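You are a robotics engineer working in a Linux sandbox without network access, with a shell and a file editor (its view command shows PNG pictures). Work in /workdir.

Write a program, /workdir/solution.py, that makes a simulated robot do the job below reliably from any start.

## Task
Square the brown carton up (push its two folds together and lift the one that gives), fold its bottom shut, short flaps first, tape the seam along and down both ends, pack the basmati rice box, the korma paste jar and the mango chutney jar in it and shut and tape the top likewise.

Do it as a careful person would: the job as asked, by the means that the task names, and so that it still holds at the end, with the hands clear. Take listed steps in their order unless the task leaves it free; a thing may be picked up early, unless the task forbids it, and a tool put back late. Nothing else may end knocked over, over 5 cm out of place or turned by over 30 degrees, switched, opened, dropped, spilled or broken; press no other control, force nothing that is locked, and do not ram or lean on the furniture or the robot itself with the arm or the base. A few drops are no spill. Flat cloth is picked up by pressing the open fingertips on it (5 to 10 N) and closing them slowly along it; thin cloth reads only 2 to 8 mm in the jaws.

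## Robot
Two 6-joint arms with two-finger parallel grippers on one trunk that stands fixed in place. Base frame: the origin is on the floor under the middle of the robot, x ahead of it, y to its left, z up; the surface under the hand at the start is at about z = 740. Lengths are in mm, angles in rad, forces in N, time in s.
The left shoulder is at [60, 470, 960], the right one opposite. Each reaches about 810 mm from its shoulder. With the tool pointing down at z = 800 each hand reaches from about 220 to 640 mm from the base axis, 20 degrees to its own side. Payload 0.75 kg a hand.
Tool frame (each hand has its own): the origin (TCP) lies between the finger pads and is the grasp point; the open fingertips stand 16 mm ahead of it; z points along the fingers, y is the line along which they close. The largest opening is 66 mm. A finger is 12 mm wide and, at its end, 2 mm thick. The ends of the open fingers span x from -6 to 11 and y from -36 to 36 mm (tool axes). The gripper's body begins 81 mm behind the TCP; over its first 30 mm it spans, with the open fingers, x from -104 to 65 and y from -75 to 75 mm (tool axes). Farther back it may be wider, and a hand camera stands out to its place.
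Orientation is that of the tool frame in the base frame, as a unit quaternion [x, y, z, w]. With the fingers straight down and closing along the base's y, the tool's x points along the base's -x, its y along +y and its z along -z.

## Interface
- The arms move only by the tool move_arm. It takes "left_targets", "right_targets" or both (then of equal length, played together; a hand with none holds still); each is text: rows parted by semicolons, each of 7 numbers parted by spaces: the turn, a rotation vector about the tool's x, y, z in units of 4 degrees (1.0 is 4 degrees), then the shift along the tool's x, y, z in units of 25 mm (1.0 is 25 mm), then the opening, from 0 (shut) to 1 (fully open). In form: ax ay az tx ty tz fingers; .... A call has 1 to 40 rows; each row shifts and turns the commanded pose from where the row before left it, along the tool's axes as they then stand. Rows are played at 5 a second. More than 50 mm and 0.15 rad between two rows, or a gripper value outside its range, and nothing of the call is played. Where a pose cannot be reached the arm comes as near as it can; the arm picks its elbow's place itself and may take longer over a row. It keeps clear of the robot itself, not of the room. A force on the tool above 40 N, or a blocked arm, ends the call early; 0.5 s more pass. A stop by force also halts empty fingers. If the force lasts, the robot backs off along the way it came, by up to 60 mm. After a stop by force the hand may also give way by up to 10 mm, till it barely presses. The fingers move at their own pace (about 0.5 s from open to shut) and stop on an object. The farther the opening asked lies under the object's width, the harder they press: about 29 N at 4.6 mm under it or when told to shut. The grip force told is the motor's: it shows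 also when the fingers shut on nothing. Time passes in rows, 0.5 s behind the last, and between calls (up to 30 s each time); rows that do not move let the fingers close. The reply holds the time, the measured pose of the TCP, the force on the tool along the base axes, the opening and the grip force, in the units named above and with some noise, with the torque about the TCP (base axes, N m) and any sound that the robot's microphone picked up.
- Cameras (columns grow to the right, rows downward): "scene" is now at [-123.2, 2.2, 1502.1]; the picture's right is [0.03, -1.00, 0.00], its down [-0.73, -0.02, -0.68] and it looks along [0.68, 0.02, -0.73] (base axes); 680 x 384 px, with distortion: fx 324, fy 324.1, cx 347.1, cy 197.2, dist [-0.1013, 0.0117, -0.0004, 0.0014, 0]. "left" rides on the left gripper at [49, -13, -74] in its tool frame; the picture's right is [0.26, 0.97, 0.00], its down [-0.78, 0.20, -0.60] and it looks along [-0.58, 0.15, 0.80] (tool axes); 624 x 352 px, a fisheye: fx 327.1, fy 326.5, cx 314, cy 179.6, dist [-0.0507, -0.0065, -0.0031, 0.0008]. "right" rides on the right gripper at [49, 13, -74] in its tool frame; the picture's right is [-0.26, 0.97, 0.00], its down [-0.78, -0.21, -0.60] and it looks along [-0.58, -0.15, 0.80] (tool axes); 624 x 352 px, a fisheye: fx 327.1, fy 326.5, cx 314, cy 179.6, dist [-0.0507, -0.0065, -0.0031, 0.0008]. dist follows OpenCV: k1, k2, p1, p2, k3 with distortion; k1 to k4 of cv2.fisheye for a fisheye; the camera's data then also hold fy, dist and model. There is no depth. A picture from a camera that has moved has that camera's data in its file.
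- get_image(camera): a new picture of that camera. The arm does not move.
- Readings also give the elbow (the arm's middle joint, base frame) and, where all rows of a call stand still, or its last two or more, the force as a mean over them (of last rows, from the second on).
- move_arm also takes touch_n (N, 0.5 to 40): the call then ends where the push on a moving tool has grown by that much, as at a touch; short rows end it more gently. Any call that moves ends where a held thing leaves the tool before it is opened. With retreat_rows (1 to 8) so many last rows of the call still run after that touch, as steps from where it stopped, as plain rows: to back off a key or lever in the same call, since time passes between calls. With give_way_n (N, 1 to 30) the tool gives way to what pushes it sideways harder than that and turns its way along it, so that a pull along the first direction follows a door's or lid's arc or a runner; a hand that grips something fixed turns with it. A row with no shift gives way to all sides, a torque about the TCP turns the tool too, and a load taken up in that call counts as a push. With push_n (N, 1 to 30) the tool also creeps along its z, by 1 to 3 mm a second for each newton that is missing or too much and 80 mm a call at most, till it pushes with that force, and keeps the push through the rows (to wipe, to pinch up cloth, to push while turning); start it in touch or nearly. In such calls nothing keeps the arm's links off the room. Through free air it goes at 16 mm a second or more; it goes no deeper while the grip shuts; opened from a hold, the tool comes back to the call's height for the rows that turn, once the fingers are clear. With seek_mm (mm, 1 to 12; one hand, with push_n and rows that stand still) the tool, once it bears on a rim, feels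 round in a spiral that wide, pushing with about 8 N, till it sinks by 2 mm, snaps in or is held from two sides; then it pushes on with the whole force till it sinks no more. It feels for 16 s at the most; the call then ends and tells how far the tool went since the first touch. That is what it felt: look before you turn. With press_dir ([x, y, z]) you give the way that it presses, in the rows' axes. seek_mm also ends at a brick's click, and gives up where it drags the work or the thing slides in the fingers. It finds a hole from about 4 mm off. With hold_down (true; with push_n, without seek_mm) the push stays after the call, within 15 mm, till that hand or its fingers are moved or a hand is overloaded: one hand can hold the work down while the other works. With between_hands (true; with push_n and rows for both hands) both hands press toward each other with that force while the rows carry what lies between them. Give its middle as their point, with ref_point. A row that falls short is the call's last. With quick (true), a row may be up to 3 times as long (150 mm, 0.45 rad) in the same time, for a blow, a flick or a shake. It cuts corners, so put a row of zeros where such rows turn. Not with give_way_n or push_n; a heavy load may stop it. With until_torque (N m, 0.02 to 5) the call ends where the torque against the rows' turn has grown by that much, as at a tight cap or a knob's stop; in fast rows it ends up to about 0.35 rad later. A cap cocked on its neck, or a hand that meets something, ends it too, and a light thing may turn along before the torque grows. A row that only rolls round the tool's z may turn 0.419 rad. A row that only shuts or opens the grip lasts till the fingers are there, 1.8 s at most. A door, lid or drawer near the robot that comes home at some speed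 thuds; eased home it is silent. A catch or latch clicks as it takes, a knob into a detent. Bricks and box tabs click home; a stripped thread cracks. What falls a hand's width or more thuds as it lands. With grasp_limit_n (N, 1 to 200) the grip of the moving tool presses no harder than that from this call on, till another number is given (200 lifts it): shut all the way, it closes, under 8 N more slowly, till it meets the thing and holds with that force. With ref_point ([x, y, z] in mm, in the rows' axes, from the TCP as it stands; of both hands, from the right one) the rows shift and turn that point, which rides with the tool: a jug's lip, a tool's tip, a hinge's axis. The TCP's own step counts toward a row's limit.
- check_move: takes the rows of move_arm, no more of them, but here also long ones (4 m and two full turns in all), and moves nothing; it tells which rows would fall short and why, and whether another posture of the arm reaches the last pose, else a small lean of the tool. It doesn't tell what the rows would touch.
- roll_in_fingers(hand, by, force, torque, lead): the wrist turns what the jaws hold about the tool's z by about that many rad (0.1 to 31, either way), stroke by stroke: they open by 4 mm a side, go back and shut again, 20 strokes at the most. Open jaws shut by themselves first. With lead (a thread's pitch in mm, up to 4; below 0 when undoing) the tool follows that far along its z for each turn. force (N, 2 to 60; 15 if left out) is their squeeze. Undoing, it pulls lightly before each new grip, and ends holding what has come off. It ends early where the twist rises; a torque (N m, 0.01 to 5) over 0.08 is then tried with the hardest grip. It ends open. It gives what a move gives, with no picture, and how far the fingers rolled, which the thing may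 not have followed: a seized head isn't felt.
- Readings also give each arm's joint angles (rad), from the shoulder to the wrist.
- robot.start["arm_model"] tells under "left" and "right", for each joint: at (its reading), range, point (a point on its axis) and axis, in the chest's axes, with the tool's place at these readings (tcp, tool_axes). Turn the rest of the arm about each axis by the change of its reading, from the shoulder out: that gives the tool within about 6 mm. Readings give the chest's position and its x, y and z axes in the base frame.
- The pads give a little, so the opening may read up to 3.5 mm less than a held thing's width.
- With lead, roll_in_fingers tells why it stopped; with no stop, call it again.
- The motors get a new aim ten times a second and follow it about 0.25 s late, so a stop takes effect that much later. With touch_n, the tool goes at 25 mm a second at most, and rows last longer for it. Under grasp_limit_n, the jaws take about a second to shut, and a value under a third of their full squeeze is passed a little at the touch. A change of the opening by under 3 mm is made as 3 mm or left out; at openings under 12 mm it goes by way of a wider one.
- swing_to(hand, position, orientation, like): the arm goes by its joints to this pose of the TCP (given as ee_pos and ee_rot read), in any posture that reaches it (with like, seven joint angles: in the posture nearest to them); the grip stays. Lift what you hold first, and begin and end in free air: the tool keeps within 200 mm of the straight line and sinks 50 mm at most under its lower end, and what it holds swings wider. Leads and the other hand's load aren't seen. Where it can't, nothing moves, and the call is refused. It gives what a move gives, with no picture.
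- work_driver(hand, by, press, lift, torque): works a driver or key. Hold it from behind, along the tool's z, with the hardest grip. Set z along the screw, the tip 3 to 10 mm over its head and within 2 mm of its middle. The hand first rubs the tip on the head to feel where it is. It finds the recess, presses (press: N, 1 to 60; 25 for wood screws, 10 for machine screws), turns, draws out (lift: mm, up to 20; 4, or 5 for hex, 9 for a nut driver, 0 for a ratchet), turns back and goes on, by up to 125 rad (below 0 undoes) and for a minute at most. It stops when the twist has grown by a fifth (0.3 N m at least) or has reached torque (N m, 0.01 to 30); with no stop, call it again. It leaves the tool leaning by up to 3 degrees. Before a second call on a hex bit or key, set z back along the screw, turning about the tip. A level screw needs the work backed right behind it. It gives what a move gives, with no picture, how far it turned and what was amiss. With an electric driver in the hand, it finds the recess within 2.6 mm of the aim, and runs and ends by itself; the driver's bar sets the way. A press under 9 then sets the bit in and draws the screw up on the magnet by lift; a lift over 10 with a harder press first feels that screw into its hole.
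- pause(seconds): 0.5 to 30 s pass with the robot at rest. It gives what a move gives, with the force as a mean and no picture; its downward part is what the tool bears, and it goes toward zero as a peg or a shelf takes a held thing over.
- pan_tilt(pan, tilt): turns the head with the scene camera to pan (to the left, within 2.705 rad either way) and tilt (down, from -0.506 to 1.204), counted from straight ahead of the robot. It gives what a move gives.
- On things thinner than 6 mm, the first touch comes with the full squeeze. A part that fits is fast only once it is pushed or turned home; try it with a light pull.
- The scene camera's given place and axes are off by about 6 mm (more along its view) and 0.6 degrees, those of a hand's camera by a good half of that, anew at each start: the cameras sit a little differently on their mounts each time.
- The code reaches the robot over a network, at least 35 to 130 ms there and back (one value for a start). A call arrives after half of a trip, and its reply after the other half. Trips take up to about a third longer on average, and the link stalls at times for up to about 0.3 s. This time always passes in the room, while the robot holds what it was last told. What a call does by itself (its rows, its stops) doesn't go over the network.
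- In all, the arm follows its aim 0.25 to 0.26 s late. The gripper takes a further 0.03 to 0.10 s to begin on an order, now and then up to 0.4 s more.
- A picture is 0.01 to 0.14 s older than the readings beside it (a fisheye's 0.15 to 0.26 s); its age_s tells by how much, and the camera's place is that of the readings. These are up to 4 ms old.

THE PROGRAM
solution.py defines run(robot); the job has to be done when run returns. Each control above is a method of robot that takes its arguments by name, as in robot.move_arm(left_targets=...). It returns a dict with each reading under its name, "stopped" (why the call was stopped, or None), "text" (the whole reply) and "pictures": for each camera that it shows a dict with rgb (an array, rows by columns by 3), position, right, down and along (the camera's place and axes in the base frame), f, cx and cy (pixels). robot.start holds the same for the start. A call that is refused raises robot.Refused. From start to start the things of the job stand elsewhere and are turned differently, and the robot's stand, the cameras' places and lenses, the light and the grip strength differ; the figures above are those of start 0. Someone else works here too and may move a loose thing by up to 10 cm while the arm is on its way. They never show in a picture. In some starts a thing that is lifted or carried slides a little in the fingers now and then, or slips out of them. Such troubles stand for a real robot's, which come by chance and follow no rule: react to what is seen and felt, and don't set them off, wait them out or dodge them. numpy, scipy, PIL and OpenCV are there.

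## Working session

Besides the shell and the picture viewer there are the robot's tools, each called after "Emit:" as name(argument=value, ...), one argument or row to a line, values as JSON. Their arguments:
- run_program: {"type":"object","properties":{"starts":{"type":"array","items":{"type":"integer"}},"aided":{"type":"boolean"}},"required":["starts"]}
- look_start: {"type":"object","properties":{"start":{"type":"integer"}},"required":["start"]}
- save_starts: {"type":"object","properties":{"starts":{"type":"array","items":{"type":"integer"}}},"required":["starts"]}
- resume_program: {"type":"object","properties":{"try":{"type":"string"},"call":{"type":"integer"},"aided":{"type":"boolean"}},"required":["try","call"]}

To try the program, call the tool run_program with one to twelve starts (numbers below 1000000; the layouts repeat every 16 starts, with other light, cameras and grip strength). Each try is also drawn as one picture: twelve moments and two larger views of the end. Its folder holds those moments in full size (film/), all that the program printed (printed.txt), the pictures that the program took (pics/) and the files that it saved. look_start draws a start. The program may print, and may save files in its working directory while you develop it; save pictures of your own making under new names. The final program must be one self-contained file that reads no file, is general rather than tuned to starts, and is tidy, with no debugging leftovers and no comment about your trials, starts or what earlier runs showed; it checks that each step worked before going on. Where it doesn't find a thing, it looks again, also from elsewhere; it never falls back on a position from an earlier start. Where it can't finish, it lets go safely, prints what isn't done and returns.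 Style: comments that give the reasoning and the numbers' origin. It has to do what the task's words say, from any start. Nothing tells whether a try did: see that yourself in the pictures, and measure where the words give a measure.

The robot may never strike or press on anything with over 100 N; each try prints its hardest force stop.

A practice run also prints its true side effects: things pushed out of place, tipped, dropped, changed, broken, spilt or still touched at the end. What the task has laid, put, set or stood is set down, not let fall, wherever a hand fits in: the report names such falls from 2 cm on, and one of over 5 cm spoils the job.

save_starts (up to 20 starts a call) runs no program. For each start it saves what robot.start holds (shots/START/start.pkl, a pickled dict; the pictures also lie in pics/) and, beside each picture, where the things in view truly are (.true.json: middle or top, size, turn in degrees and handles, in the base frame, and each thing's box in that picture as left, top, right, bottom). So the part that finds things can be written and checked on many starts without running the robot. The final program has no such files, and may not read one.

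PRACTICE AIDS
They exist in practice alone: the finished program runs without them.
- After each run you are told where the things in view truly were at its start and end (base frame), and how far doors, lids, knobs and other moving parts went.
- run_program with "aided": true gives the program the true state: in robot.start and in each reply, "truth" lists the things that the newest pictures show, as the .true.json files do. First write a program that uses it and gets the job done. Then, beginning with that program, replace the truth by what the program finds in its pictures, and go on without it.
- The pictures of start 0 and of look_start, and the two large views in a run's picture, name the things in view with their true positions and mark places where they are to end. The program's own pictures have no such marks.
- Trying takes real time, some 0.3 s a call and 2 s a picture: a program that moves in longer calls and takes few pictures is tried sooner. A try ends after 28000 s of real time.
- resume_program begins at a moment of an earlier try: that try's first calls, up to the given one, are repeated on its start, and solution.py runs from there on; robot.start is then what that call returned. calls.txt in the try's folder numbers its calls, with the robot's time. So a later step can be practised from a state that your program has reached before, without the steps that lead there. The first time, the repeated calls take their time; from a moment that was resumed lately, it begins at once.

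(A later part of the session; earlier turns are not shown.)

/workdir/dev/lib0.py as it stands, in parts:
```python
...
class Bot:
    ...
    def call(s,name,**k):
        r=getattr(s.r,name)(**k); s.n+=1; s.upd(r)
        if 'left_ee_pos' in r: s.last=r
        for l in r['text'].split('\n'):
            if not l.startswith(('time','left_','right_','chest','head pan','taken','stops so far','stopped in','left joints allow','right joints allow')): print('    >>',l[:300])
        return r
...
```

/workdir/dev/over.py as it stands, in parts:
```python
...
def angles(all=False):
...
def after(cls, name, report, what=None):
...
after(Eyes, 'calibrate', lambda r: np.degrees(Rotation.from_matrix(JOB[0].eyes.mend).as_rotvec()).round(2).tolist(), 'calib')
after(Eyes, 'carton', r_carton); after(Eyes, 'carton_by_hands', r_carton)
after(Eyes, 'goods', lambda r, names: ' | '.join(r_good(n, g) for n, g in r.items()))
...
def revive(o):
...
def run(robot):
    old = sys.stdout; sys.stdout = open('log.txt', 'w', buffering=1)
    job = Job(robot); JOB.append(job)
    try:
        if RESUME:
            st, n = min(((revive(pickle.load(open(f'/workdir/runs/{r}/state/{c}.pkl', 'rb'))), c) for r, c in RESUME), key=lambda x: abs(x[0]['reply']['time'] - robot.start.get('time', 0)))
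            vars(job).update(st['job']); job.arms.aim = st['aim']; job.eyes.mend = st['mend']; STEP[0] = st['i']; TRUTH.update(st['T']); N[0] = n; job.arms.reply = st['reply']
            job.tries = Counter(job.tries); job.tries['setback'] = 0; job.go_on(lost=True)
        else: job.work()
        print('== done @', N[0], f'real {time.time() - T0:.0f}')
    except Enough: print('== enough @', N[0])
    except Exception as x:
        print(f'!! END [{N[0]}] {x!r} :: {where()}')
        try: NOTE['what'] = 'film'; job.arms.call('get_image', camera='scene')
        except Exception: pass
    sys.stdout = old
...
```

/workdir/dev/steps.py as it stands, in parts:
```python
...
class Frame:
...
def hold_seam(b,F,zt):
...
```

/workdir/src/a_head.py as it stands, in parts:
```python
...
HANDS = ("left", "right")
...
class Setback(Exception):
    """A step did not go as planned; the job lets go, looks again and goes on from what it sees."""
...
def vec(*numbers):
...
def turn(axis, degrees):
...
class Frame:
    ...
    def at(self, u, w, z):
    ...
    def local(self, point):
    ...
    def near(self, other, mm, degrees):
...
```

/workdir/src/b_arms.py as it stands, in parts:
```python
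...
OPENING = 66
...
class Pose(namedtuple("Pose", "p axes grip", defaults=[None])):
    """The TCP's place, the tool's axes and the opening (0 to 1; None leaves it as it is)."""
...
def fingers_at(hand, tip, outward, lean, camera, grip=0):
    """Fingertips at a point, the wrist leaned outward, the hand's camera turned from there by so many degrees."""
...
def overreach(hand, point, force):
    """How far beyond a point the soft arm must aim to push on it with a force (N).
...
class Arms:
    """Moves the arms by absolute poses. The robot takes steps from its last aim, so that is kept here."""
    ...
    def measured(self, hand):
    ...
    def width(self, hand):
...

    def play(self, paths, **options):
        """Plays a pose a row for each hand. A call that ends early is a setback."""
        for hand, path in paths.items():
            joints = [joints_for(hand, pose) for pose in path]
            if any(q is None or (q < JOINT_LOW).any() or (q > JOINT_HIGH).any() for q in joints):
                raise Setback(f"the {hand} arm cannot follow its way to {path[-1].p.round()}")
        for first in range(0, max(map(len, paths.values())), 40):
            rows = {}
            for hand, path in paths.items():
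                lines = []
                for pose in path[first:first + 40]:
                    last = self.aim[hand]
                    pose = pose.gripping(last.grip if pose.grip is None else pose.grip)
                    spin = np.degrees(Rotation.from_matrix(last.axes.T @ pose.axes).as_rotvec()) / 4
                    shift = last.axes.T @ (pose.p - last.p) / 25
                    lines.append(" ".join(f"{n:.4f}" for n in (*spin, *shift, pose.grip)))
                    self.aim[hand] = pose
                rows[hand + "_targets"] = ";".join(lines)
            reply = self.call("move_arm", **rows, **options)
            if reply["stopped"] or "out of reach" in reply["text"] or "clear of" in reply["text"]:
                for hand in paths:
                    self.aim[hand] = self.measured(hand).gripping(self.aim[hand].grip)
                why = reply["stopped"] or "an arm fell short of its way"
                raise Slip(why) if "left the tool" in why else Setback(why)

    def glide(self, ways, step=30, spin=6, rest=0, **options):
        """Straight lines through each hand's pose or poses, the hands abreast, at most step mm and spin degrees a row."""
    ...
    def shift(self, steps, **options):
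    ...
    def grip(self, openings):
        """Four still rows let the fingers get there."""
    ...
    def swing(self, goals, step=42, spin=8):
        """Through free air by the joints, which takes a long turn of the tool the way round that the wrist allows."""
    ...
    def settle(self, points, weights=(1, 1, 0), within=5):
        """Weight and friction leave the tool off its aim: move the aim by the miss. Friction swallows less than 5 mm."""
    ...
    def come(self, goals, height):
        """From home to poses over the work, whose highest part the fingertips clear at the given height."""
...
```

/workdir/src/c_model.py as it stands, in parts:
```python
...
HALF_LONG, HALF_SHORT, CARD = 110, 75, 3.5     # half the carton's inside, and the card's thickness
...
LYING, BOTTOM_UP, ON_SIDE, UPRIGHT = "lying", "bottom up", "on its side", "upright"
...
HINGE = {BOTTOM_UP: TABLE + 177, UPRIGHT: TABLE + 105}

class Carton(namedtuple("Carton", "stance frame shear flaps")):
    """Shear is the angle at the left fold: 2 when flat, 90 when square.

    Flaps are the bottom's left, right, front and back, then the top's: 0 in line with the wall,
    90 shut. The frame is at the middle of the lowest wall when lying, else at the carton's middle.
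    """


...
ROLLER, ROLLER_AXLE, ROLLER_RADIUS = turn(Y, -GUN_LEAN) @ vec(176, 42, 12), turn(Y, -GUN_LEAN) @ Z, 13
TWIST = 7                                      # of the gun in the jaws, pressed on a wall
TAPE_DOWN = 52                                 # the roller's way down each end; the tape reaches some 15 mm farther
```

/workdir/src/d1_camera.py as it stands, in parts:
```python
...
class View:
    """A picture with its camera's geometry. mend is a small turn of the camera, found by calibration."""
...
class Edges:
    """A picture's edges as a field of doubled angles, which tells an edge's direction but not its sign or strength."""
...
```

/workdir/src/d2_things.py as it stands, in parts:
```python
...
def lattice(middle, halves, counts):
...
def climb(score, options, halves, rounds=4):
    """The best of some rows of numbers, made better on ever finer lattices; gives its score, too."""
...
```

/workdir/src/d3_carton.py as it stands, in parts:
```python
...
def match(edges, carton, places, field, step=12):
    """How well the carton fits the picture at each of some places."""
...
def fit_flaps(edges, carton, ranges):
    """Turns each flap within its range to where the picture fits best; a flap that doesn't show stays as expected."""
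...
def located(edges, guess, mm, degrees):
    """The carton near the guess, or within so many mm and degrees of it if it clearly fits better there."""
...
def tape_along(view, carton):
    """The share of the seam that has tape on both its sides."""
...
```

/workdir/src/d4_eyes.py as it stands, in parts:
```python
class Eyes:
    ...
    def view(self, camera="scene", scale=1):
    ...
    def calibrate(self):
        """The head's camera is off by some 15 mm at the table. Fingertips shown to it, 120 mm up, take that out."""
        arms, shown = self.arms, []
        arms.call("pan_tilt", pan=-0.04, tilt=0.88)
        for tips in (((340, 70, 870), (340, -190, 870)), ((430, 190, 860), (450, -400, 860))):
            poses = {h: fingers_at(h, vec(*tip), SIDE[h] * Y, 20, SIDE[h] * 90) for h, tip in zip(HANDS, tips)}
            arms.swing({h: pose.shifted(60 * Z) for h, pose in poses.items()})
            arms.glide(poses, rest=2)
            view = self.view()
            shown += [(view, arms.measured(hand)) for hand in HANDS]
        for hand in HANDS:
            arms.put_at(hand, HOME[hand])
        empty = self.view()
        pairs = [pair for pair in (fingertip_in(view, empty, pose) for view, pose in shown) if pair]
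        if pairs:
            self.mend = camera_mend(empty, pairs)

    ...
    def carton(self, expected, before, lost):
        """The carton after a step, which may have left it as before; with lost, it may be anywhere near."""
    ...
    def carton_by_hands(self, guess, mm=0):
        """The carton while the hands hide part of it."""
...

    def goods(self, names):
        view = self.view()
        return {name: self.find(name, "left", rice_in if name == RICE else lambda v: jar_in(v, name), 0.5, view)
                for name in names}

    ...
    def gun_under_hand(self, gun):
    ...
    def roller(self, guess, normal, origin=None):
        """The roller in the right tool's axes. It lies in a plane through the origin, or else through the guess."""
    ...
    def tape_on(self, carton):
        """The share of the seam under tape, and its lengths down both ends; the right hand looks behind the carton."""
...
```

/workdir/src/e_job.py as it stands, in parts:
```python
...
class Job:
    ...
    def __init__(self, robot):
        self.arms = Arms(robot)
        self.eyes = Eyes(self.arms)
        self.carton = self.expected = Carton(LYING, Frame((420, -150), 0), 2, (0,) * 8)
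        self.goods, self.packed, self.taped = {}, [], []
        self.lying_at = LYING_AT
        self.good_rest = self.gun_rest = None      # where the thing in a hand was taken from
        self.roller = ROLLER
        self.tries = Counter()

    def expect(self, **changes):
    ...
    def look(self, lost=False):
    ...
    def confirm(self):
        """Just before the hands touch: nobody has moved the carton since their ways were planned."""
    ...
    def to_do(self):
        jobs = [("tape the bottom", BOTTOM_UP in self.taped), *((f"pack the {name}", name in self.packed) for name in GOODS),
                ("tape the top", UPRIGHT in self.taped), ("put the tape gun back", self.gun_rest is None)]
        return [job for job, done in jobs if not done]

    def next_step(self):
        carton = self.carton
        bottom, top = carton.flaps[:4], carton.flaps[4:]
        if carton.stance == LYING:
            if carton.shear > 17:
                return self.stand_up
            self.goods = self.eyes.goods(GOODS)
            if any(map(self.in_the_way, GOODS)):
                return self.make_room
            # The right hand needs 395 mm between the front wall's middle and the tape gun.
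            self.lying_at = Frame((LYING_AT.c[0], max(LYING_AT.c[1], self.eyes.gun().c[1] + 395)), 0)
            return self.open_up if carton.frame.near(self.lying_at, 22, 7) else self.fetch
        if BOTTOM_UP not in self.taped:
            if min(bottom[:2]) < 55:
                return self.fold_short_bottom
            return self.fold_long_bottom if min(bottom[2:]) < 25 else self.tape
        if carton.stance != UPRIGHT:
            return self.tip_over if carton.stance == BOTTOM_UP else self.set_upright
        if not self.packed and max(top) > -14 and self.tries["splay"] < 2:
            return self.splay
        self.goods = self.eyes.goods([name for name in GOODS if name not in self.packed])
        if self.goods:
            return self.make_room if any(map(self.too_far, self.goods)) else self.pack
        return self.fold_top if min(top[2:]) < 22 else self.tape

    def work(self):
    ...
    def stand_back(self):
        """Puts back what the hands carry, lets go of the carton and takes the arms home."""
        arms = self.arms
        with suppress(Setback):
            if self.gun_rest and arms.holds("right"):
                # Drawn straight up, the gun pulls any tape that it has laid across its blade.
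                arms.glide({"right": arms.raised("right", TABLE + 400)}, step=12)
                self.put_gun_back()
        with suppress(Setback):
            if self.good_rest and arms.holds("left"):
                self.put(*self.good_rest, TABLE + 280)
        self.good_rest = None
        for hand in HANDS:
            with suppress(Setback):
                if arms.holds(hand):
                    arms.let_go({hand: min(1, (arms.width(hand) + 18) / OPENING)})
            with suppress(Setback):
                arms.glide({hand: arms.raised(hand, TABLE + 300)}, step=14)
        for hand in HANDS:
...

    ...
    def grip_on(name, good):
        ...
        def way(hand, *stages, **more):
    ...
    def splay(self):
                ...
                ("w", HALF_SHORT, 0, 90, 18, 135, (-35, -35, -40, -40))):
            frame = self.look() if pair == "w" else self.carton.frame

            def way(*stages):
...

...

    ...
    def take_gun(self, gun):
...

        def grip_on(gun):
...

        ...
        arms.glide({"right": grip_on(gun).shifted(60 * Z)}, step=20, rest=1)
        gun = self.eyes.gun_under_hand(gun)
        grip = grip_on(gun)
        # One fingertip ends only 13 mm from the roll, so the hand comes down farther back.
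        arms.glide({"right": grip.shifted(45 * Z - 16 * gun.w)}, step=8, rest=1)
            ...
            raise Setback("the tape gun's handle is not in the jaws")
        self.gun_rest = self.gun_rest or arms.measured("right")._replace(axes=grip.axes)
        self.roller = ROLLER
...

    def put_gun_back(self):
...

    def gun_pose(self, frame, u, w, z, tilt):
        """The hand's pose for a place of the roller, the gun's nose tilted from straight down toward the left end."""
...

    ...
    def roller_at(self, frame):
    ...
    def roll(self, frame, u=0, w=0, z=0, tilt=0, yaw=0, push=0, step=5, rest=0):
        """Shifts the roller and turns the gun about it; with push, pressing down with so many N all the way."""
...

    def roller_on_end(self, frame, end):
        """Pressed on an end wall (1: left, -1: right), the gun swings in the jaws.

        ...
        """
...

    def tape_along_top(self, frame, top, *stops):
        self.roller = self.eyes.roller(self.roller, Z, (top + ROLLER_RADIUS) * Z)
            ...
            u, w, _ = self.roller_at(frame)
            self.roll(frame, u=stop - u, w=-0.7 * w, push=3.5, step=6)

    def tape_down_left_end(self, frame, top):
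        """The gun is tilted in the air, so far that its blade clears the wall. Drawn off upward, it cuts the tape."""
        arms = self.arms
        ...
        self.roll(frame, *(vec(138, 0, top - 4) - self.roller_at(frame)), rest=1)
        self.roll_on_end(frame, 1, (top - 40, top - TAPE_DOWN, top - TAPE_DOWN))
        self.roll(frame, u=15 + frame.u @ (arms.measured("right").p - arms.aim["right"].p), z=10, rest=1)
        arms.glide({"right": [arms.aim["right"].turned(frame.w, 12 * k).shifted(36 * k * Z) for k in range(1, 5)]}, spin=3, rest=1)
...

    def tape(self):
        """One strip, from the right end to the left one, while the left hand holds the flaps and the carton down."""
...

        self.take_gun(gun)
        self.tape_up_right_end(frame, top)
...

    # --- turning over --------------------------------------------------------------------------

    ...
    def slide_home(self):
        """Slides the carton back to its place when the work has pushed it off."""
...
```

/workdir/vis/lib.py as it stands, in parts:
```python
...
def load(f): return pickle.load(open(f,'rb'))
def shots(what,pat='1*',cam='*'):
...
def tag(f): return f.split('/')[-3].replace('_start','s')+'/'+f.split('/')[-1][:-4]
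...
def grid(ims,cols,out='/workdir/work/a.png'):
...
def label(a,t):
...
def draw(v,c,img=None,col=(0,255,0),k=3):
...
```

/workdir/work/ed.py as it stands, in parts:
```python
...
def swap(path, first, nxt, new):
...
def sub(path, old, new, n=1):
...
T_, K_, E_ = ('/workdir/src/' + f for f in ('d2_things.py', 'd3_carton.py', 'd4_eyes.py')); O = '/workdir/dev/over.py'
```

View /workdir/work/a.png

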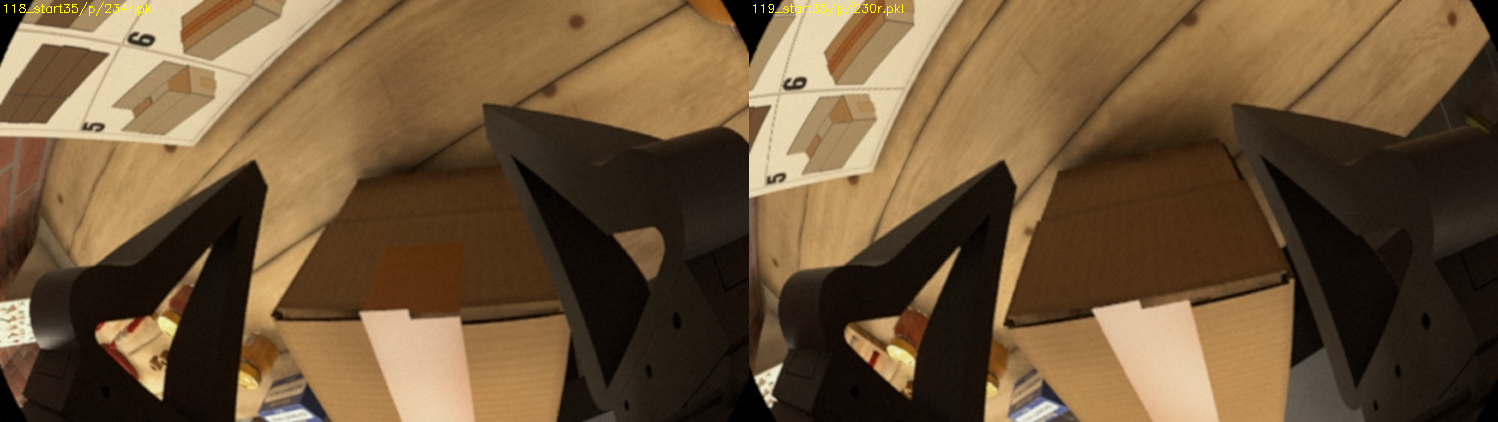

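```bash
cd /workdir && python3 - <<'E'
exec(open('/workdir/work/ed.py').read())
swap(J,'    def roller_on_end(','    def tape_along_top(','''    def roller_on_end(self, frame, end, push):
        """Pressed on an end wall (1: left, -1: right), the gun swings in the jaws.

        Gives the roller's true w and z, and how much farther the hand must aim to press with push N. The
        hand's lag behind its aim, less 4 mm for friction, is a surer gauge of that than the force's reading.
        """
        hand, aim = self.arms.measured("right").p, self.arms.aim["right"].p
        lag = end * frame.u @ (hand - aim) - 4
        u, w, z = self.roller_at(frame)
        lever = vec(u, w, z) - frame.local(hand)
        swung = np.clip(HALF_LONG + CARD + ROLLER_RADIUS - end * u, 0, max(0, 0.75 * lag))
        return w, z - end * swung * lever[0] / lever[2], frame.u @ overreach("right", hand, push * frame.u) - lag

    def press_on_end(self, frame, end, push):
        gap = end * self.roller_at(frame)[0] - HALF_LONG - CARD - ROLLER_RADIUS
        for more in (gap, 3, 3):
            missing = self.roller_on_end(frame, end, push)[2]
            if missing > 2:
                self.roll(frame, u=-end * (missing + more), step=4)

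    def roll_on_end(self, frame, end, push, height):
        w, z, missing = self.roller_on_end(frame, end, push)
        if end * (z - height) > 3:
            self.roll(frame, u=-end * min(4, missing), w=-0.3 * w, z=height - z, step=4)

    def tape_up_right_end(self, frame, top):
        """The gun lays tape only while its nose is less than 70 degrees from square to the card.

        As it swings in the jaws, it also twists and would bear on its side plate, so it is turned the other way.
        Tape that has stuck is heard ripping off the roll; till then, the roller begins again and presses harder.
        """
        arms = self.arms
        arms.swing({"right": self.gun_pose(frame, -175, -60, top + 20, 25)}, step=25, spin=6)
        arms.glide({"right": self.gun_pose(frame, -175, 0, top - 5, 25)}, step=12, rest=1)
        self.roller = self.eyes.roller(self.roller, frame.u)
        self.roll(frame, *(vec(-145, 0, top - TAPE_DOWN + 16) - self.roller_at(frame)), tilt=13, yaw=-TWIST, step=8, rest=1)
        ready = arms.aim["right"]
        for push in (7, 9, 11):
            self.press_on_end(frame, -1, push)
            self.roll_on_end(frame, -1, push, top - 28)
            if arms.heard("rip"):
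                break
            arms.glide({"right": ready}, step=8, rest=1)
        else:
            raise Setback("the tape does not stick to the right end")
        self.roll_on_end(frame, -1, push, top - 16)
        # Eased off first, or the arm would spring so far over the edge that the tape tears.
        for u, z, yaw in ((-102, 4, 0), (-95, 22, TWIST)):
            aim = arms.aim["right"]
            self.roll(frame, u=u - frame.local(aim.p + aim.axes @ self.roller)[0], tilt=-14, yaw=yaw,
                      z=top + z - self.roller_at(frame)[2])
        self.roll(frame, z=-8, push=4, step=3, rest=6)

''')
sub(J,'''        self.roll_on_end(frame, 1, (top - 40, top - TAPE_DOWN, top - TAPE_DOWN))
''','''        # At 7 N the carton, now held off its middle, would turn away.
        self.press_on_end(frame, 1, 5)
        for depth in (40, TAPE_DOWN, TAPE_DOWN):
            self.roll_on_end(frame, 1, 5, top - depth)
''')
swap(J,'    def tape(self):','        self.take_gun(gun)','''    def hold_seam(self, top):
        """The open left fingers press one long flap down each, and draw them together; gives the carton's frame.

        The flaps' edges stand 37 mm apart and the fingertips 68, so the hand's own camera has to center them.
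        """
        arms, loose = self.arms, self.carton
        long_flaps = (6, 7) if loose.stance == UPRIGHT else (2, 3)

        def over(frame):
            return fingers_at("left", frame.at(72, 0, top + 75), frame.u, 30, 0, grip=1)

        arms.come({"left": over(loose.frame)}, top + 100)
        self.confirm()
        arms.settle({"left": over(self.eyes.carton_under_hand("left", loose)).p})
        arms.shift({"left": -82 * Z}, step=8, rest=1)
        arms.grip({"left": 0.66})
        held = self.eyes.flaps_by_hands(loose, dict.fromkeys(long_flaps, 90))
        self.carton = self.expected = loose._replace(frame=held.frame)
        if min(held.flaps[k] for k in long_flaps) < 72:
            raise Setback("the left fingers do not hold both flaps down")
        self.expected = held
        return held.frame

    def tape(self):
        """One strip, from the right end to the left one, while the left hand holds the flaps and the carton down."""
        self.slide_home()
        arms, gun = self.arms, self.eyes.gun()
        top = HINGE[self.carton.stance] + 2
        shut = (90,) * 8 if self.carton.stance == UPRIGHT else (90, 90, 90, 90, 0, 0, 0, 0)
        frame = self.hold_seam(top)
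        self.expect(flaps=shut)
''')
sub(J,'''        self.expected = held
        return held.frame''','''        return held.frame''')
sub(E_,'''    def goods(self, names):''','''    def flaps_by_hands(self, carton, angles):
        """The carton while the hands hold some of its flaps, which should be at the given angles by now."""
        edges = Edges(self.view())
        held = carton._replace(flaps=tuple(angles.get(k, angle) for k, angle in enumerate(carton.flaps)))
        return fit_flaps(edges, located(edges, held, 0, 0)[1], {k: (angle - 56, angle) for k, angle in angles.items()})

    def carton_under_hand(self, hand, carton):
        """The hand's camera errs as the hand's readings do, so the frame that it sees is the right one for that hand."""
        edges = Edges(self.view(hand, 0.3))
        places = lattice((*carton.frame.c[:2], carton.frame.psi, 0), (28, 28, 0, 12), (7, 7, 0, 2))
        _, (x, y, _, _) = climb(lambda options: match(edges, carton, options, edges.coarse, 6), places, (3, 3, 0, 4), 2)
        return Frame((x, y), carton.frame.psi)

    def goods(self, names):''')
sub(B,'''    def play(self''','''    def heard(self, sound):
        return sound in (self.reply.get("heard") or "")

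    def play(self''')
sub(O,"after(Eyes, 'carton_by_hands', r_carton)","after(Eyes, 'carton_by_hands', r_carton); after(Eyes, 'flaps_by_hands', r_carton); after(Eyes, 'carton_under_hand', lambda r, h, c: c.frame.local(r.c)[:2])")
E
./bld from=111_start35@119,111_start33@506,111_start38@137 last=22 stop=tip_over loud=tape:2 patience=0
```

```text
(no output)
```

Emit:
resume_program(
  try="111_start33",
  call=506,
  aided=true,
)

```text
start 33: the program ran to its end; ended at 1082 s after 22 calls; force stops 0; side effects: kit carton back top is still touched; kit carton front top is still touched; picture: runs/121_start33/film.png
truly, at the start (base frame, mm): brown carton middle [393.0, -140.0, 742.0], turned -100.0 degrees; basmati rice box middle [548.0, 122.0, 773.0], turned -7.0 degrees; brown carton inside top [349.0, -133.0, 818.0], turned -100.0 degrees; korma paste jar middle [419.0, 52.0, 773.0], turned 98.0 degrees; mango chutney jar middle [389.0, 157.0, 773.0], turned 29.0 degrees; lid middle [389.0, 157.0, 802.0], turned 29.0 degrees; lid middle [419.0, 52.0, 802.0], turned 98.0 degrees; brown carton left bottom flap middle [315.0, -92.0, 748.0], turned to 0.0 degrees (shut 90.0, open 0.0); brown carton front bottom flap middle [305.0, -126.0, 742.0], turned to 0.0 degrees (shut 90.0, open 0.0); brown carton left wall middle [399.0, -106.0, 748.0], turned to 2.0 degrees (shut 90.0, open 0.0); brown carton back bottom flap middle [280.0, -273.0, 751.0], turned to 0.0 degrees (shut 90.0, open 0.0); brown carton left top flap middle [482.0, -120.0, 748.0], turned to 0.0 degrees (shut 90.0, open 0.0); brown carton back wall middle [368.0, -288.0, 751.0], turned to 178.0 degrees (shut 90.0, open 0.0); brown carton front top flap middle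 [480.0, -155.0, 742.0], turned to 0.0 degrees (shut 90.0, open 0.0); gold star middle [395.0, 345.0, 777.0], turned -90.0 degrees; brown carton back top flap middle [455.0, -303.0, 751.0], turned to 0.0 degrees (shut 90.0, open 0.0)
truly, at the end (base frame, mm): brown carton middle [374.0, 14.0, 792.0], turned -30.0 degrees; brown carton left top flap middle [272.0, -15.0, 839.0], turned to 90.0 degrees (shut 90.0, open 0.0); brown carton back top flap middle [316.0, -86.0, 843.0], turned to 90.3 degrees (shut 90.0, open 0.0); brown carton front top flap middle [355.0, -19.0, 843.0], turned to 90.3 degrees (shut 90.0, open 0.0); lid middle [341.0, -21.0, 807.0], turned 133.0 degrees; brown carton left wall middle [239.0, 4.0, 792.0], turned to 89.8 degrees (shut 90.0, open 0.0); brown carton back wall middle [297.0, -119.0, 792.0], turned to 90.2 degrees (shut 90.0, open 0.0); brown carton right top flap middle [399.0, -89.0, 839.0], turned to 90.0 degrees (shut 90.0, open 0.0); brown carton back bottom flap middle [316.0, -86.0, 742.0], turned to 90.0 degrees (shut 90.0, open 0.0); brown carton right bottom flap middle [399.0, -89.0, 745.0], turned to 89.7 degrees (shut 90.0, open 0.0); brown carton right wall middle [432.0, -109.0, 792.0], turned to 89.8 degrees (shut 90.0, open 0.0); red tape gun middle [438.0, -505.0, 769.0], turned 11.0 degrees; carton leaflet middle [653.0, -167.0, 873.0], turned -89.0 degrees; wooden bead middle [330.0, 406.0, 752.0], turned 90.0 degrees
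truly, parts that move: brown carton left bottom flap turns from 90 (shut) to 0 (open) degrees: 0 at the start, 0 to 0 on the way, 0 at the end; brown carton front bottom flap turns from 90 (shut) to 0 (open) degrees: 0 at the start, 0 to 90 on the way, 90 at the end; brown carton left wall turns from 90 (shut) to 0 (open) degrees: 2 at the start, 2 to 89.8 on the way, 89.8 at the end; brown carton back bottom flap turns from 90 (shut) to 0 (open) degrees: 0 at the start, 0 to 90 on the way, 90 at the end; brown carton left top flap turns from 90 (shut) to 0 (open) degrees: 0 at the start, 0 to 90 on the way, 90 at the end; brown carton back wall turns from 90 (shut) to 0 (open) degrees: 178 at the start, 90.2 to 178 on the way, 90.2 at the end; brown carton front top flap turns from 90 (shut) to 0 (open) degrees: 0 at the start, 0 to 90.3 on the way, 90.3 at the end; brown carton back top flap turns from 90 (shut) to 0 (open) degrees: 0 at the start, 0 to 90.3 on the way, 90.3 at the end
```

```bash
cd /workdir && ./tl; grep -E "flaps_by|^ *\[52[1-9]\] l" runs/121_start33/log.txt | cut -c1-220; sed -n 1,60p vis/lib.py | grep -n "^def" | cut -c1-140
```

```text
== 22 tape @506 t=1042 real 5
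 [523] carton_under_hand 0.1s: [-16.2 13. ]
!! END [527] GiveUp('patience') :: count:1984
  [521] l [257  -4 929] e[-3  6 -7] F[-3  8  0] w66.0 | (336,-52) 60 t0 btf=52 ftf=48 ltf=87 lw=90 rtf=87
  [524] l [282  -9 928] e[-2  4 -8] F[-4 10  0] w66.0 | (335,-52) 60 t0 btf=52 ftf=48 ltf=87 lw=90 rtf=87
  [525] l [284 -17 861] e[ 0 -4  8] F[-1 -1 15] w64.5 | (335,-52) 60 t0 lw=90
  [526] l [286 -17 861] e[ 1 -4  7] F[-1 -1 13] w45.4 | (336,-52) 60 t0 lw=90
   [527] flaps_by_hands 0.2s: upright [330.7 -50.9] psi 60.3 sh 90 flaps [90 90 90 90 89 81 62 90] | err [ 4.9 -1.2] 0.5 true  sh 90 [90 90 90 90 90 90 90 90] tilt 0
4:def load(f): return pickle.load(open(f,'rb'))
5:def shots(what,pat='1*',cam='*'):
11:def tag(f): return f.split('/')[-3].replace('_start','s')+'/'+f.split('/')[-1][:-4]
12:def meas(r,h): return Pose(vec(*r[h+'_ee_pos']),Rotation.from_quat(r[h+'_ee_rot']).as_matrix())
13:def grid(ims,cols,out='/workdir/work/a.png'):
19:def label(a,t):
21:def first_truth(run,name):
27:def mend_of(run,loud=False):
44:def view_of(f,p=None):
47:def draw(v,c,img=None,col=(0,255,0),k=3):
52:def crop(img,c,w=400,h=330): return cv2.getRectSubPix(img,(w,h),(float(c[0]),float(c[1])))
```

```bash
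cd /workdir && sed -n 1,3p vis/lib.py | cut -c1-300; sed -n 44,52p vis/lib.py | cut -c1-250; cat > vis/seam.py <<'E'
exec(open('/workdir/vis/lib.py').read())
ims=[]
for f in shots('carton_under_hand',sys.argv[1] if len(sys.argv)>1 else '12*'):
    f=f if isinstance(f,str) else f[0]
    p,t,r,n=load(f); c=revive(n['args'][1])
    e=Edges(View(p,scale=0.3))
    places = lattice((*c.frame.c[:2], c.frame.psi, 0), (28, 28, 0, 12), (7, 7, 0, 2))
    s,(x,y,_,z)=climb(lambda o: match(e,c,o,e.coarse,6),places,(3,3,0,4),2)
    v=View(p); v.eye=v.eye-z*Z
    img=draw(v,c._replace(frame=Frame((x,y),c.frame.psi)),k=1)
    ims.append(label(img,f'{tag(f)} {s:.0f} {c.frame.local(vec(x,y,z)).round()}'))
grid(ims,3)
E
python3 vis/seam.py
```

```text
import glob,pickle,sys,os,time
for f in sorted(glob.glob('/workdir/src/[a-d]*.py')): exec(compile(open(f).read(),f,'exec'))
np.set_printoptions(precision=1,suppress=True,linewidth=200)
def view_of(f,p=None):
    p=p or load(f)[0]
    return View(p,mend_of(f.split('/p/')[0])) if f.endswith('s.pkl') else View(p)
def draw(v,c,img=None,col=(0,255,0),k=3):
    P,T,W=outline(c,v.eye,6); f=c.frame; px=v.pixels(f.c+P[:,:1]*f.u+P[:,1:2]*f.w+P[:,2:]*Z)
    if img is None: img=cv2.resize(np.uint8(v.rgb),None,fx=k,fy=k,interpolation=cv2.INTER_CUBIC)
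    for x,y in np.int32((px+.5)*k): cv2.circle(img,(x,y),1,col,-1)
    return img,px.mean(0)*k
def crop(img,c,w=400,h=330): return cv2.getRectSubPix(img,(w,h),(float(c[0]),float(c[1])))Traceback (most recent call last):
  File "/workdir/vis/seam.py", line 5, in <module>
    p,t,r,n=load(f); c=revive(n['args'][1])
                       ^^^^^^
NameError: name 'revive' is not defined
```

View /workdir/work/a.png

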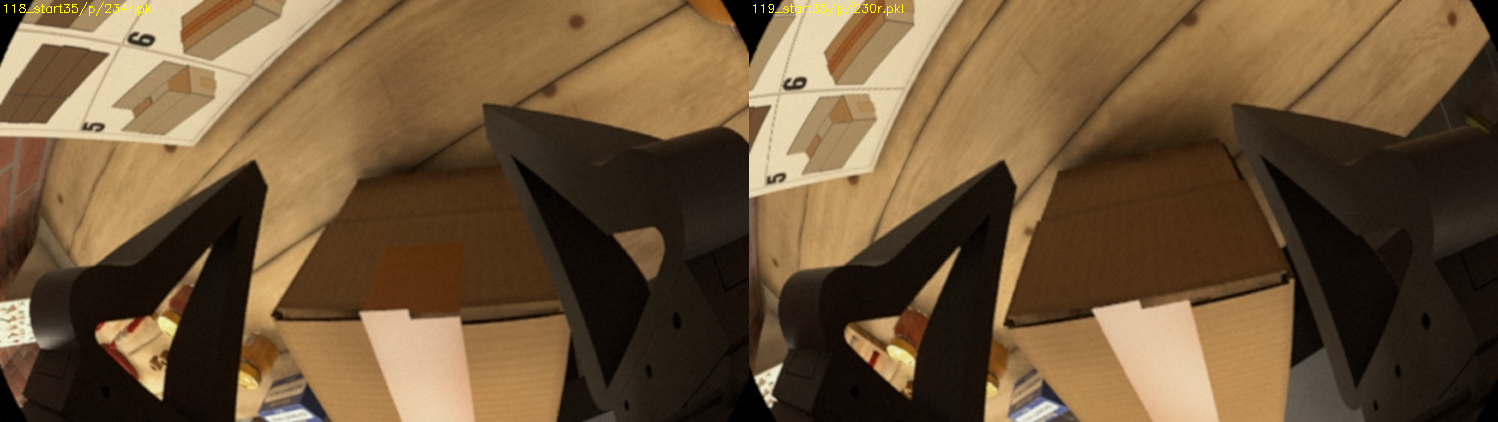

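```bash
cd /workdir && cat >> vis/lib.py <<'E'
def revive(o):
    if isinstance(o, dict): return globals()[o['_t']](*map(revive, o['a'])) if '_t' in o else {k: revive(v) for k, v in o.items()}
    if type(o) in (list, tuple): return type(o)(map(revive, o))
    return o
E
python3 vis/seam.py && python3 - <<'E'
import cv2,pickle,numpy as np
a=cv2.imread('/workdir/work/a.png')[:,:624]
b=pickle.load(open('/workdir/runs/121_start33/p/527s.pkl','rb'))[0]['rgb'][150:326,230:440,::-1]
cv2.imwrite('/workdir/work/a.png',np.hstack([a,cv2.resize(np.ascontiguousarray(b),None,fx=2,fy=2,interpolation=cv2.INTER_CUBIC)]))
E
```

```text
Traceback (most recent call last):
  File "/workdir/vis/seam.py", line 11, in <module>
    ims.append(label(img,f'{tag(f)} {s:.0f} {c.frame.local(vec(x,y,z)).round()}'))
               ~~~~~^^^^^^^^^^^^^^^^^^^^^^^^^^^^^^^^^^^^^^^^^^^^^^^^^^^^^^^^^^^^^
  File "<string>", line 20, in label
ValueError: setting an array element with a sequence. The requested array has an inhomogeneous shape after 1 dimensions. The detected shape was (2,) + inhomogeneous part.
```

View /workdir/work/a.png

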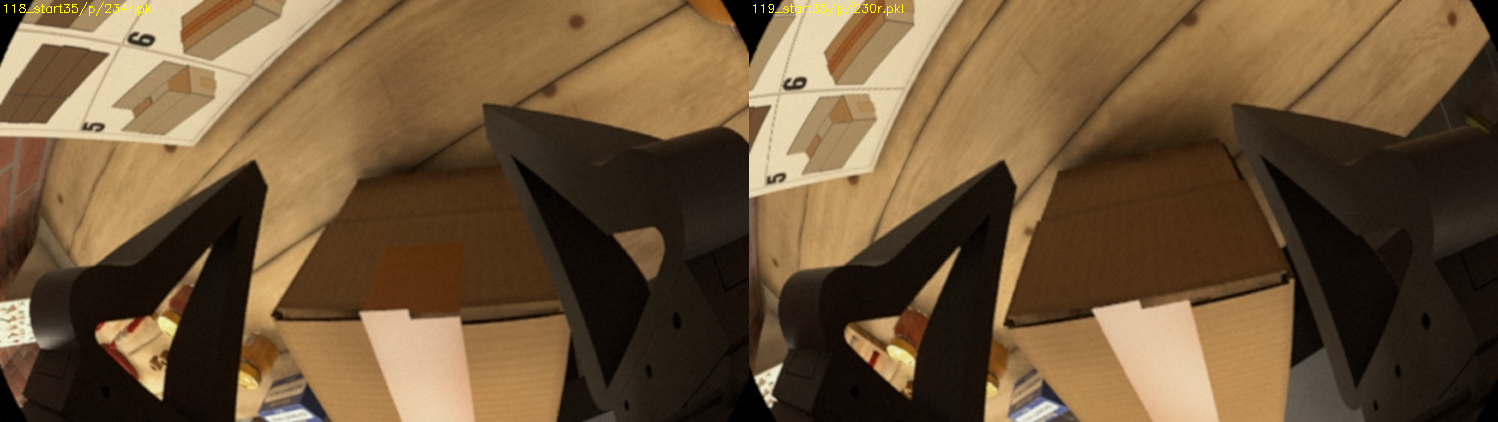

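```bash
cd /workdir && sed -i 's/,k=1)$/,k=1)[0]/' vis/seam.py && python3 vis/seam.py && python3 - <<'E'
import cv2,pickle,numpy as np
a=cv2.imread('/workdir/work/a.png')[:,:624]
b=pickle.load(open('/workdir/runs/121_start33/p/527s.pkl','rb'))[0]['rgb'][150:326,230:440,::-1]
cv2.imwrite('/workdir/work/a.png',np.hstack([a,cv2.resize(np.ascontiguousarray(b),None,fx=2,fy=2,interpolation=cv2.INTER_CUBIC)])); print('ok')
E
```

```text
ok
```

View /workdir/work/a.png

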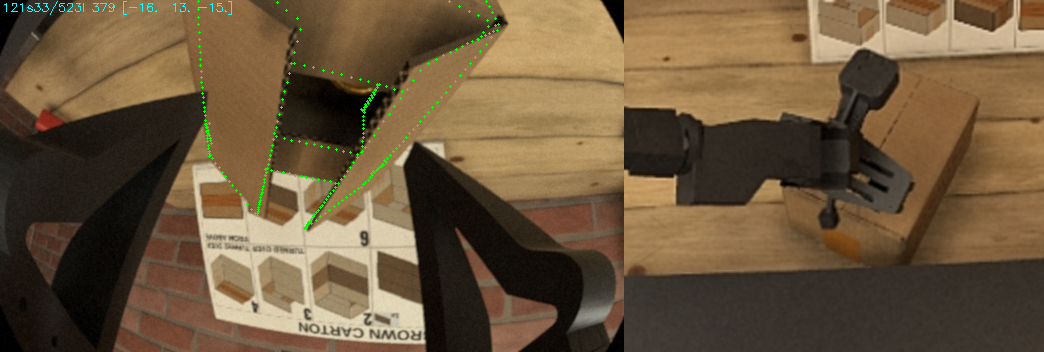

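```bash
cd /workdir && for f in $(grep -l "left the tool" runs/*/log.txt runs/*/printed.txt 2>/dev/null); do awk -v f=$f '/^==/{s=$0} /left the tool/ && /^ *>>/{print f, substr(s,1,40), substr($0,1,120)}' $f; done | sed 's/runs\///; s/\/log.txt//; s/stopped in//' | grep -v stand_up | cut -c1-170 | tail -30
```

```text
110_start16 == 1 make_room @12 t=16 real 20     >>[37]  row 6 (left hand): the held thing left the tool; the commanded pose is now the measured one
111_start33 == 12 tape @218 t=398 real 664     >>[293]  row 4 (right hand): the held thing left the tool; the commanded pose is now the measured one
```

```bash
cd /workdir && grep -E "^ *(>>)?\[(29[0-9]|30[0-9]|31[0-2])\]|^!!" runs/111_start33/log.txt | cut -c1-200 | head -30; grep -E "^ *(>>)?\[(3[3-9]|4[0-9])\]|^!!" runs/110_start16/log.txt | cut -c1-220 | head -20; grep -l "thud" runs/*/log.txt | tr '\n' ' '; ls runs/111_start33/p | tr '\n' ' ' | grep -o "29[0-9][a-z.]*\|30[0-9][a-z.]*" | tr '\n' ' '
```

```text
  [290] l [ 271  124 1009] e[  1  -1 -10] F[ 8 -6  0] w66.0 | (338,-47) 59 t0 lw=89
  [291] l [ 302  469 1057] e[ 32 344  38] F[7 0 3] w66.0 | 
  [292] r [ 401 -486  979] e[-1  3 -5] F[ 0 -2  0] w21.9 | (338,-47) 58 t0 
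    >>[293] heard: thud
    >>[293] stopped in row 4 (right hand): the held thing left the tool; the commanded pose is now the measured one
  [293] r [ 389 -526  964] e[ 0  2 -2] F[-2  2 -1] w0.0 | (338,-47) 58 t0 
!! [293] stopped in row 4 (right hand): the held thing left the tool; the commanded pose is now the measured one :: play:267 < swing:310 < put_gun_back:1606 < tape:1706
  [295] l [ 302  470 1056] e[ 2  0 -4] F[-1  1  1] w66.0 | (338,-47) 58 t0 
  [296] r [ 388 -527 1035] e[-1 -1 -5] F[ 1  0 -5] w0.0 | (338,-47) 58 t0 
  [297] l [ 302  470 1056] e[ 2  0 -4] F[6 0 3] w66.0 | 
  [298] r [ 298 -471 1054] e[-91  56  14] F[-3 -1 -5] w0.0 | 
   [299] carton 1.8s: bottom up [333.3 -46.1] psi 59.4 sh 90 flaps [90 90 88 60  0  0  0  0] | err [ 4.7 -1.7] 1.3 true  sh 89 [90 90 90 90  0  0  1  1] tilt 0
   [300] gun 0.0s: [ 439.1 -568.5] 22 err [-5.9  2.5] -8
  [301] l [ 220  102 1010] e[-1  6 -9] F[-2  7 -2] w66.0 | (338,-47) 59 t0 lw=89
  [302] l [ 262   -4 1000] e[-2  2 -8] F[-2  4  2] w66.0 | (338,-47) 59 t0 lw=89
   [303] carton_by_hands 0.3s: bottom up [333.9 -46.1] psi 59.2 sh 90 flaps [90 90 88 60  0  0  0  0] | err [ 3.5 -1. ] 0.5 true  sh 89 [90 90 90 90  0  0  1  1] tilt 0
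  [304] l [263  -8 935] e[-2 -3  9] F[-1 -2 18] w65.7 | (337,-51) 58 t0 ftf=3 lw=89
  [305] l [264  -8 935] e[-1 -3  9] F[-1 -2 13] w45.6 | (336,-53) 59 t0 ftf=3 lw=89
   [306] carton_by_hands 0.1s: bottom up [334.  -52.4] psi 60.0 sh 90 flaps [90 90 90 90  0  0  0  0] | err [ 2.7 -0.4] 1.3 true  sh 89 [90 90 90 90  0  0  3  0] tilt 0
  [307] r [ 400 -602  963] e[-2  0 -5] F[ 2 -2  2] w59.1 | (337,-53) 59 t0 ftf=3 lw=89
  [308] r [ 401 -602  827] e[ 0 -1 -1] F[ 2 -2  3] w59.1 | (337,-53) 59 t0 ftf=3 lw=89
   [309] gun_under_hand 0.0s: [ 457.  -550.6] 33 err [12.  20.4] 4
  [310] r [ 422 -589  808] e[-5  1 -5] F[-5  4  3] w59.1 | (337,-53) 59 t0 ftf=3 lw=89
  [311] r [ 428 -590  808] e[-4  2 -5] F[-6  4  4] w59.1 | (337,-53) 59 t0 ftf=3 lw=89
    >>[312] stopped in row 5 (right hand): the force on the tool passed its limit at 40 N (the readings are from after the stop); the commanded pose is now the measured one
  [312] r [ 435 -592  797] e[ 3 -1 29] F[ 3 -3 -5] w62.1 | (337,-54) 59 t0 ftf=3 lw=89
!! [312] stopped in row 5 (right hand): the force on the tool passed its limit at 40 N (the readings are from after the stop); the commanded pose is now the measured one :: play:267 < glide:281 < shif
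!! [595] the tape covers 100% of the seam and [68, 16] mm of the ends :: tape:1710
  [34] l [477  38 802] e[-3  0 -3] F[0 0 3] w66.1 | (405,-145) -9 t0 lw=2
  [35] l [478  38 793] e[-5  0 -7] F[-1  2  3] w66.1 | (405,-145) -9 t0 lw=2
  [36] l [480  40 793] e[-2  2 -7] F[-11  12   3] w48.3 | (405,-145) -9 t0 lw=2
    >>[37] stopped in row 6 (left hand): the held thing left the tool; the commanded pose is now the measured one
  [37] l [477  42 856] e[ -6   4 -49] F[-6  6 -1] w0.0 | (405,-145) -9 t0 lw=2
runs/104_start3/log.txt runs/111_start33/log.txt 294s.pkl 299.true 299s.pkl 300s.pkl 303.true 303s.pkl 306.true 306s.pkl 309r.pkl 
```

```bash
cd /workdir && cp -r src bak/src121 && python3 - <<'E'
exec(open('/workdir/work/ed.py').read())
swap(E_,'    def flaps_by_hands(','    def carton_under_hand(','')
sub(O," after(Eyes, 'flaps_by_hands', r_carton);","")
swap(J,'    def hold_seam(','        self.take_gun(gun)\n        self.tape_up','''    def hold_seam(self, top):
        """The open left fingers press one long flap down each, and draw them together.

        The flaps' edges stand 37 mm apart and the fingertips only 68, so the hand's own camera centers them.
        """
        arms = self.arms

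        def over(frame):
            return fingers_at("left", frame.at(72, 0, top + 75), frame.u, 30, 0, grip=1)

        arms.come({"left": over(self.carton.frame)}, top + 100)
        self.confirm()
        arms.settle({"left": over(self.eyes.carton_under_hand("left", self.carton)).p})
        arms.shift({"left": -82 * Z}, step=8, rest=1)
        arms.grip({"left": 44 / OPENING})
        if arms.width("left") > 50:
            raise Setback("a flap stands between the left fingers")

    def tape(self):
        """One strip, from the right end to the left one, while the left hand holds the flaps and the carton down."""
        self.slide_home()
        arms, gun, top = self.arms, self.eyes.gun(), HINGE[self.carton.stance] + 2
        self.hold_seam(top)
        self.expect(flaps=SHUT[self.carton.stance])
        frame = self.eyes.carton_by_hands(self.expected).frame
''')
swap(J,'        self.look()\n        seam, *ends','    # --- turning over','''
    def note_tape(self):
        self.carton = self.expected = self.carton._replace(flaps=SHUT[self.carton.stance])
        self.taped.append(self.carton.stance)

    def taping_step(self):
        """The strip is good if it covers the seam and runs 36 mm, a third of the wall, or more down both ends."""
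        seam, *ends = self.eyes.tape_on(self.carton)
        return self.note_tape if seam > 0.95 and min(ends) >= 36 else self.tape

''')
sub(J,'''        if carton.stance == LYING:
            if carton.shear > 17''','''        if self.gun_moved:
            return self.tidy_gun
        if carton.stance == LYING:
            if carton.shear > 17''')
sub(J,'< 25 else self.tape\n','< 25 else self.taping_step()\n')
sub(J,'< 22 else self.tape\n','< 22 else self.taping_step()\n')
sub(J,'("put the tape gun back", self.gun_rest is None)','("put the tape gun back", not self.gun_moved)')
sub(J,'''        self.good_rest = self.gun_rest = None      # where the thing in a hand was taken from
''','''        self.good_rest = self.gun_rest = None      # where the thing in a hand goes back to
        self.gun_home, self.gun_moved = None, False
''')
sub(J,'''        self.good_rest = None
        for hand in HANDS:
            with suppress''','''        self.good_rest = self.gun_rest = None
        for hand in HANDS:
            with suppress''')
sub(J,'''        gun = self.eyes.gun_under_hand(gun)
        grip = grip_on(gun)
''','''        home = self.gun_home = self.gun_home or gun
        back = grip_on(home).p - grip_on(gun).p, turn(Z, home.psi - gun.psi)
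        gun = self.eyes.gun_under_hand(gun)
        grip = grip_on(gun)
        self.gun_moved = True
''')
sub(J,'''self.gun_rest = self.gun_rest or arms.measured("right")._replace(axes=grip.axes)''','''self.gun_rest = Pose(arms.measured("right").p + back[0], back[1] @ grip.axes)''')
sub(J,'''    def gun_pose(self''','''    def tidy_gun(self):
        """The gun shifts in the jaws at work and may slip out of them: it is set right if it lies far off."""
        gun = self.eyes.gun()
        if gun.near(self.gun_home, 32, 18):
            self.gun_moved = False
        else:
            self.take_gun(gun)
            self.put_gun_back()

    def gun_pose(self''')
sub(J,'''            self.roll(frame, u=stop - u, w=-0.7 * w, push=3.5, step=6)
''','''            self.roll(frame, u=stop - u, w=-0.7 * w, push=3.5, step=6)
            if self.roller_at(frame)[2] < top:
                raise Setback("the roller sinks between the flaps")
''')
sub(E_,'''        view = self.view()
        behind =''','''        view = self.view()
        if tape_along(view, carton) < 0.5:
            return 0, 0, 0
        behind =''')
sub(C,'''

class Carton(''','''SHUT = {BOTTOM_UP: (90,) * 4 + (0,) * 4, UPRIGHT: (90,) * 8}


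class Carton(''')
E
sed -n 8,16p src/c_model.py; sed -i "s/vars(job).update(st\['job'\]);/vars(job).update(st['job']);/" dev/over.py; cat work/dry2.py | cut -c1-220
```

```text
SHORT_DROP = 4                                 # the short flaps hinge one card's thickness under the long ones
LYING, BOTTOM_UP, ON_SIDE, UPRIGHT = "lying", "bottom up", "on its side", "upright"
# Height of the upper long flaps' hinges: on its open top flaps, and on its shut bottom.
HINGE = {BOTTOM_UP: TABLE + 177, UPRIGHT: TABLE + 105}
SHUT = {BOTTOM_UP: (90,) * 4 + (0,) * 4, UPRIGHT: (90,) * 8}


class Carton(namedtuple("Carton", "stance frame shear flaps")):
    """Shear is the angle at the left fold: 2 when flat, 90 when square.
"""kinematic dry run of the final solution: no physics, the eyes see what is expected"""
import sys,pickle,glob,json,os,numpy as np,traceback
exec(''.join(open(f).read() for f in sorted(glob.glob('/workdir/src/*.py'))))
TNAME = {RICE: 'basmati rice box', KORMA: 'korma paste jar', MANGO: 'mango chutney jar'}
def dry(n):
    start=pickle.load(open(f'/workdir/shots/{n}/start.pkl','rb')); T={}
    for f in glob.glob(f'/workdir/shots/{n}/pics/*.true.json'):
        for t in json.load(open(f))['things']: T[t['name'].replace('brown carton ','')]=t
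    class R: pass
    r=R(); r.start=start
    Arms.call=lambda s,c,**k:dict(stopped=None,text='')
    Arms.measured=lambda s,h:s.aim[h]._replace(grip=None) if hasattr(s,'aim') else HOME[h]
    Arms.set_down=lambda s,H:s.shift({h:Z*(z-4-s.aim[h].p[2]) for h,z in H.items()})
    Job.roller_on_end=lambda s,f,end:(*s.roller_at(f)[1:],30)
    if os.environ.get('V') and not hasattr(Job,'r0'):
        Job.r0=Job.roll; Job.roll=lambda s,f,*a,**k:(s.r0(f,*a,**k),print(s.roller_at(f).round(),s.arms.aim['right'].p.round(),round(stretch('right',s.arms.aim['right'])),joints_for('right',s.arms.aim['right']).round()))
    Arms.width=lambda s,h:45 if h=='left' else 22
    job=Job(r); e=job.eyes; t=T['inside']; flat=Carton(LYING,Frame(vec(*t['top'])+45*heading(t['yaw']+90),t['yaw']+90),2,(0,)*8)
    job.carton=job.expected=flat; e.calibrate=lambda:0
    e.carton=lambda x,b,l:x; e.carton_by_hands=lambda g,mm=0:g; e.good_under_hand=lambda n,g:g; e.roller=lambda g,*a:g; e.gun_under_hand=lambda g:g; e.tape_on=lambda c:(1,50,50)
    e.gun=lambda:Frame(flat.frame.c+vec(5,-410,0),10); g0={k:Good(level(T[v]['centre']),T[v]['yaw']) for k,v in TNAME.items()}; e.goods=lambda names:{k:g0[k] for k in names}
    def room(name,good):
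        D=[d for k,g in g0.items() if k!=name for d in discs(k,g.p,g.yaw)]
        return lambda P:np.min([np.linalg.norm(P-c,axis=1)-27 for c in D],0)
    e.room=room; pk=job.parking; out=[]
    def parking(nm,room):
        r=g0[nm]=pk(nm,room); return r
    job.parking=parking; cnt=job.count
    def count(name): out.append(name[:7]); cnt(name)
    job.count=count
    def back(): print(n,' < '.join(f'{f.name}:{f.lineno}' for f in traceback.extract_tb(sys.exc_info()[2])[::-1])); raise GiveUp
    job.stand_back=back
    try: job.work()
    except GiveUp as x: print('giveup',x)
    print(n,*out)
for n in (map(int,sys.argv[1:]) if sys.argv[1:] else range(16)): dry(n)
```

```bash
cd /workdir && python3 - <<'E'
exec(open('/workdir/work/ed.py').read())
P='/workdir/work/dry2.py'
sub(P,"Job.roller_on_end=lambda s,f,end:(*s.roller_at(f)[1:],30)","Job.roller_on_end=lambda s,f,end,push:(*s.roller_at(f)[1:],max(0,min(25,end*s.roller_at(f)[0]-85))); Arms.heard=lambda s,x:True")
sub(P,"e.tape_on=lambda c:(1,50,50)","e.tape_on=lambda c:(c.flaps==SHUT[c.stance],50,50); e.carton_under_hand=lambda h,c:c.frame")
E
python3 work/dry2.py 0 3 6; ./bld from=111_start35@119,111_start33@506,111_start38@137 last=30 stop=tip_over loud=tape:2 patience=0
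```

```text
tape: the roller sinks between the flaps
0 tape_along_top:1712 < tape:1761 < go_on:1117
giveup 
0 make_ro make_ro make_ro fetch make_ro fetch open_up stand_u fold_sh fold_lo tape setback
tape: the roller sinks between the flaps
3 tape_along_top:1712 < tape:1761 < go_on:1117
giveup 
3 make_ro make_ro fetch open_up stand_u fold_sh fold_lo tape setback
tape: the roller sinks between the flaps
6 tape_along_top:1712 < tape:1761 < go_on:1117
giveup 
6 make_ro make_ro fetch open_up stand_u fold_sh fold_lo tape setback
```

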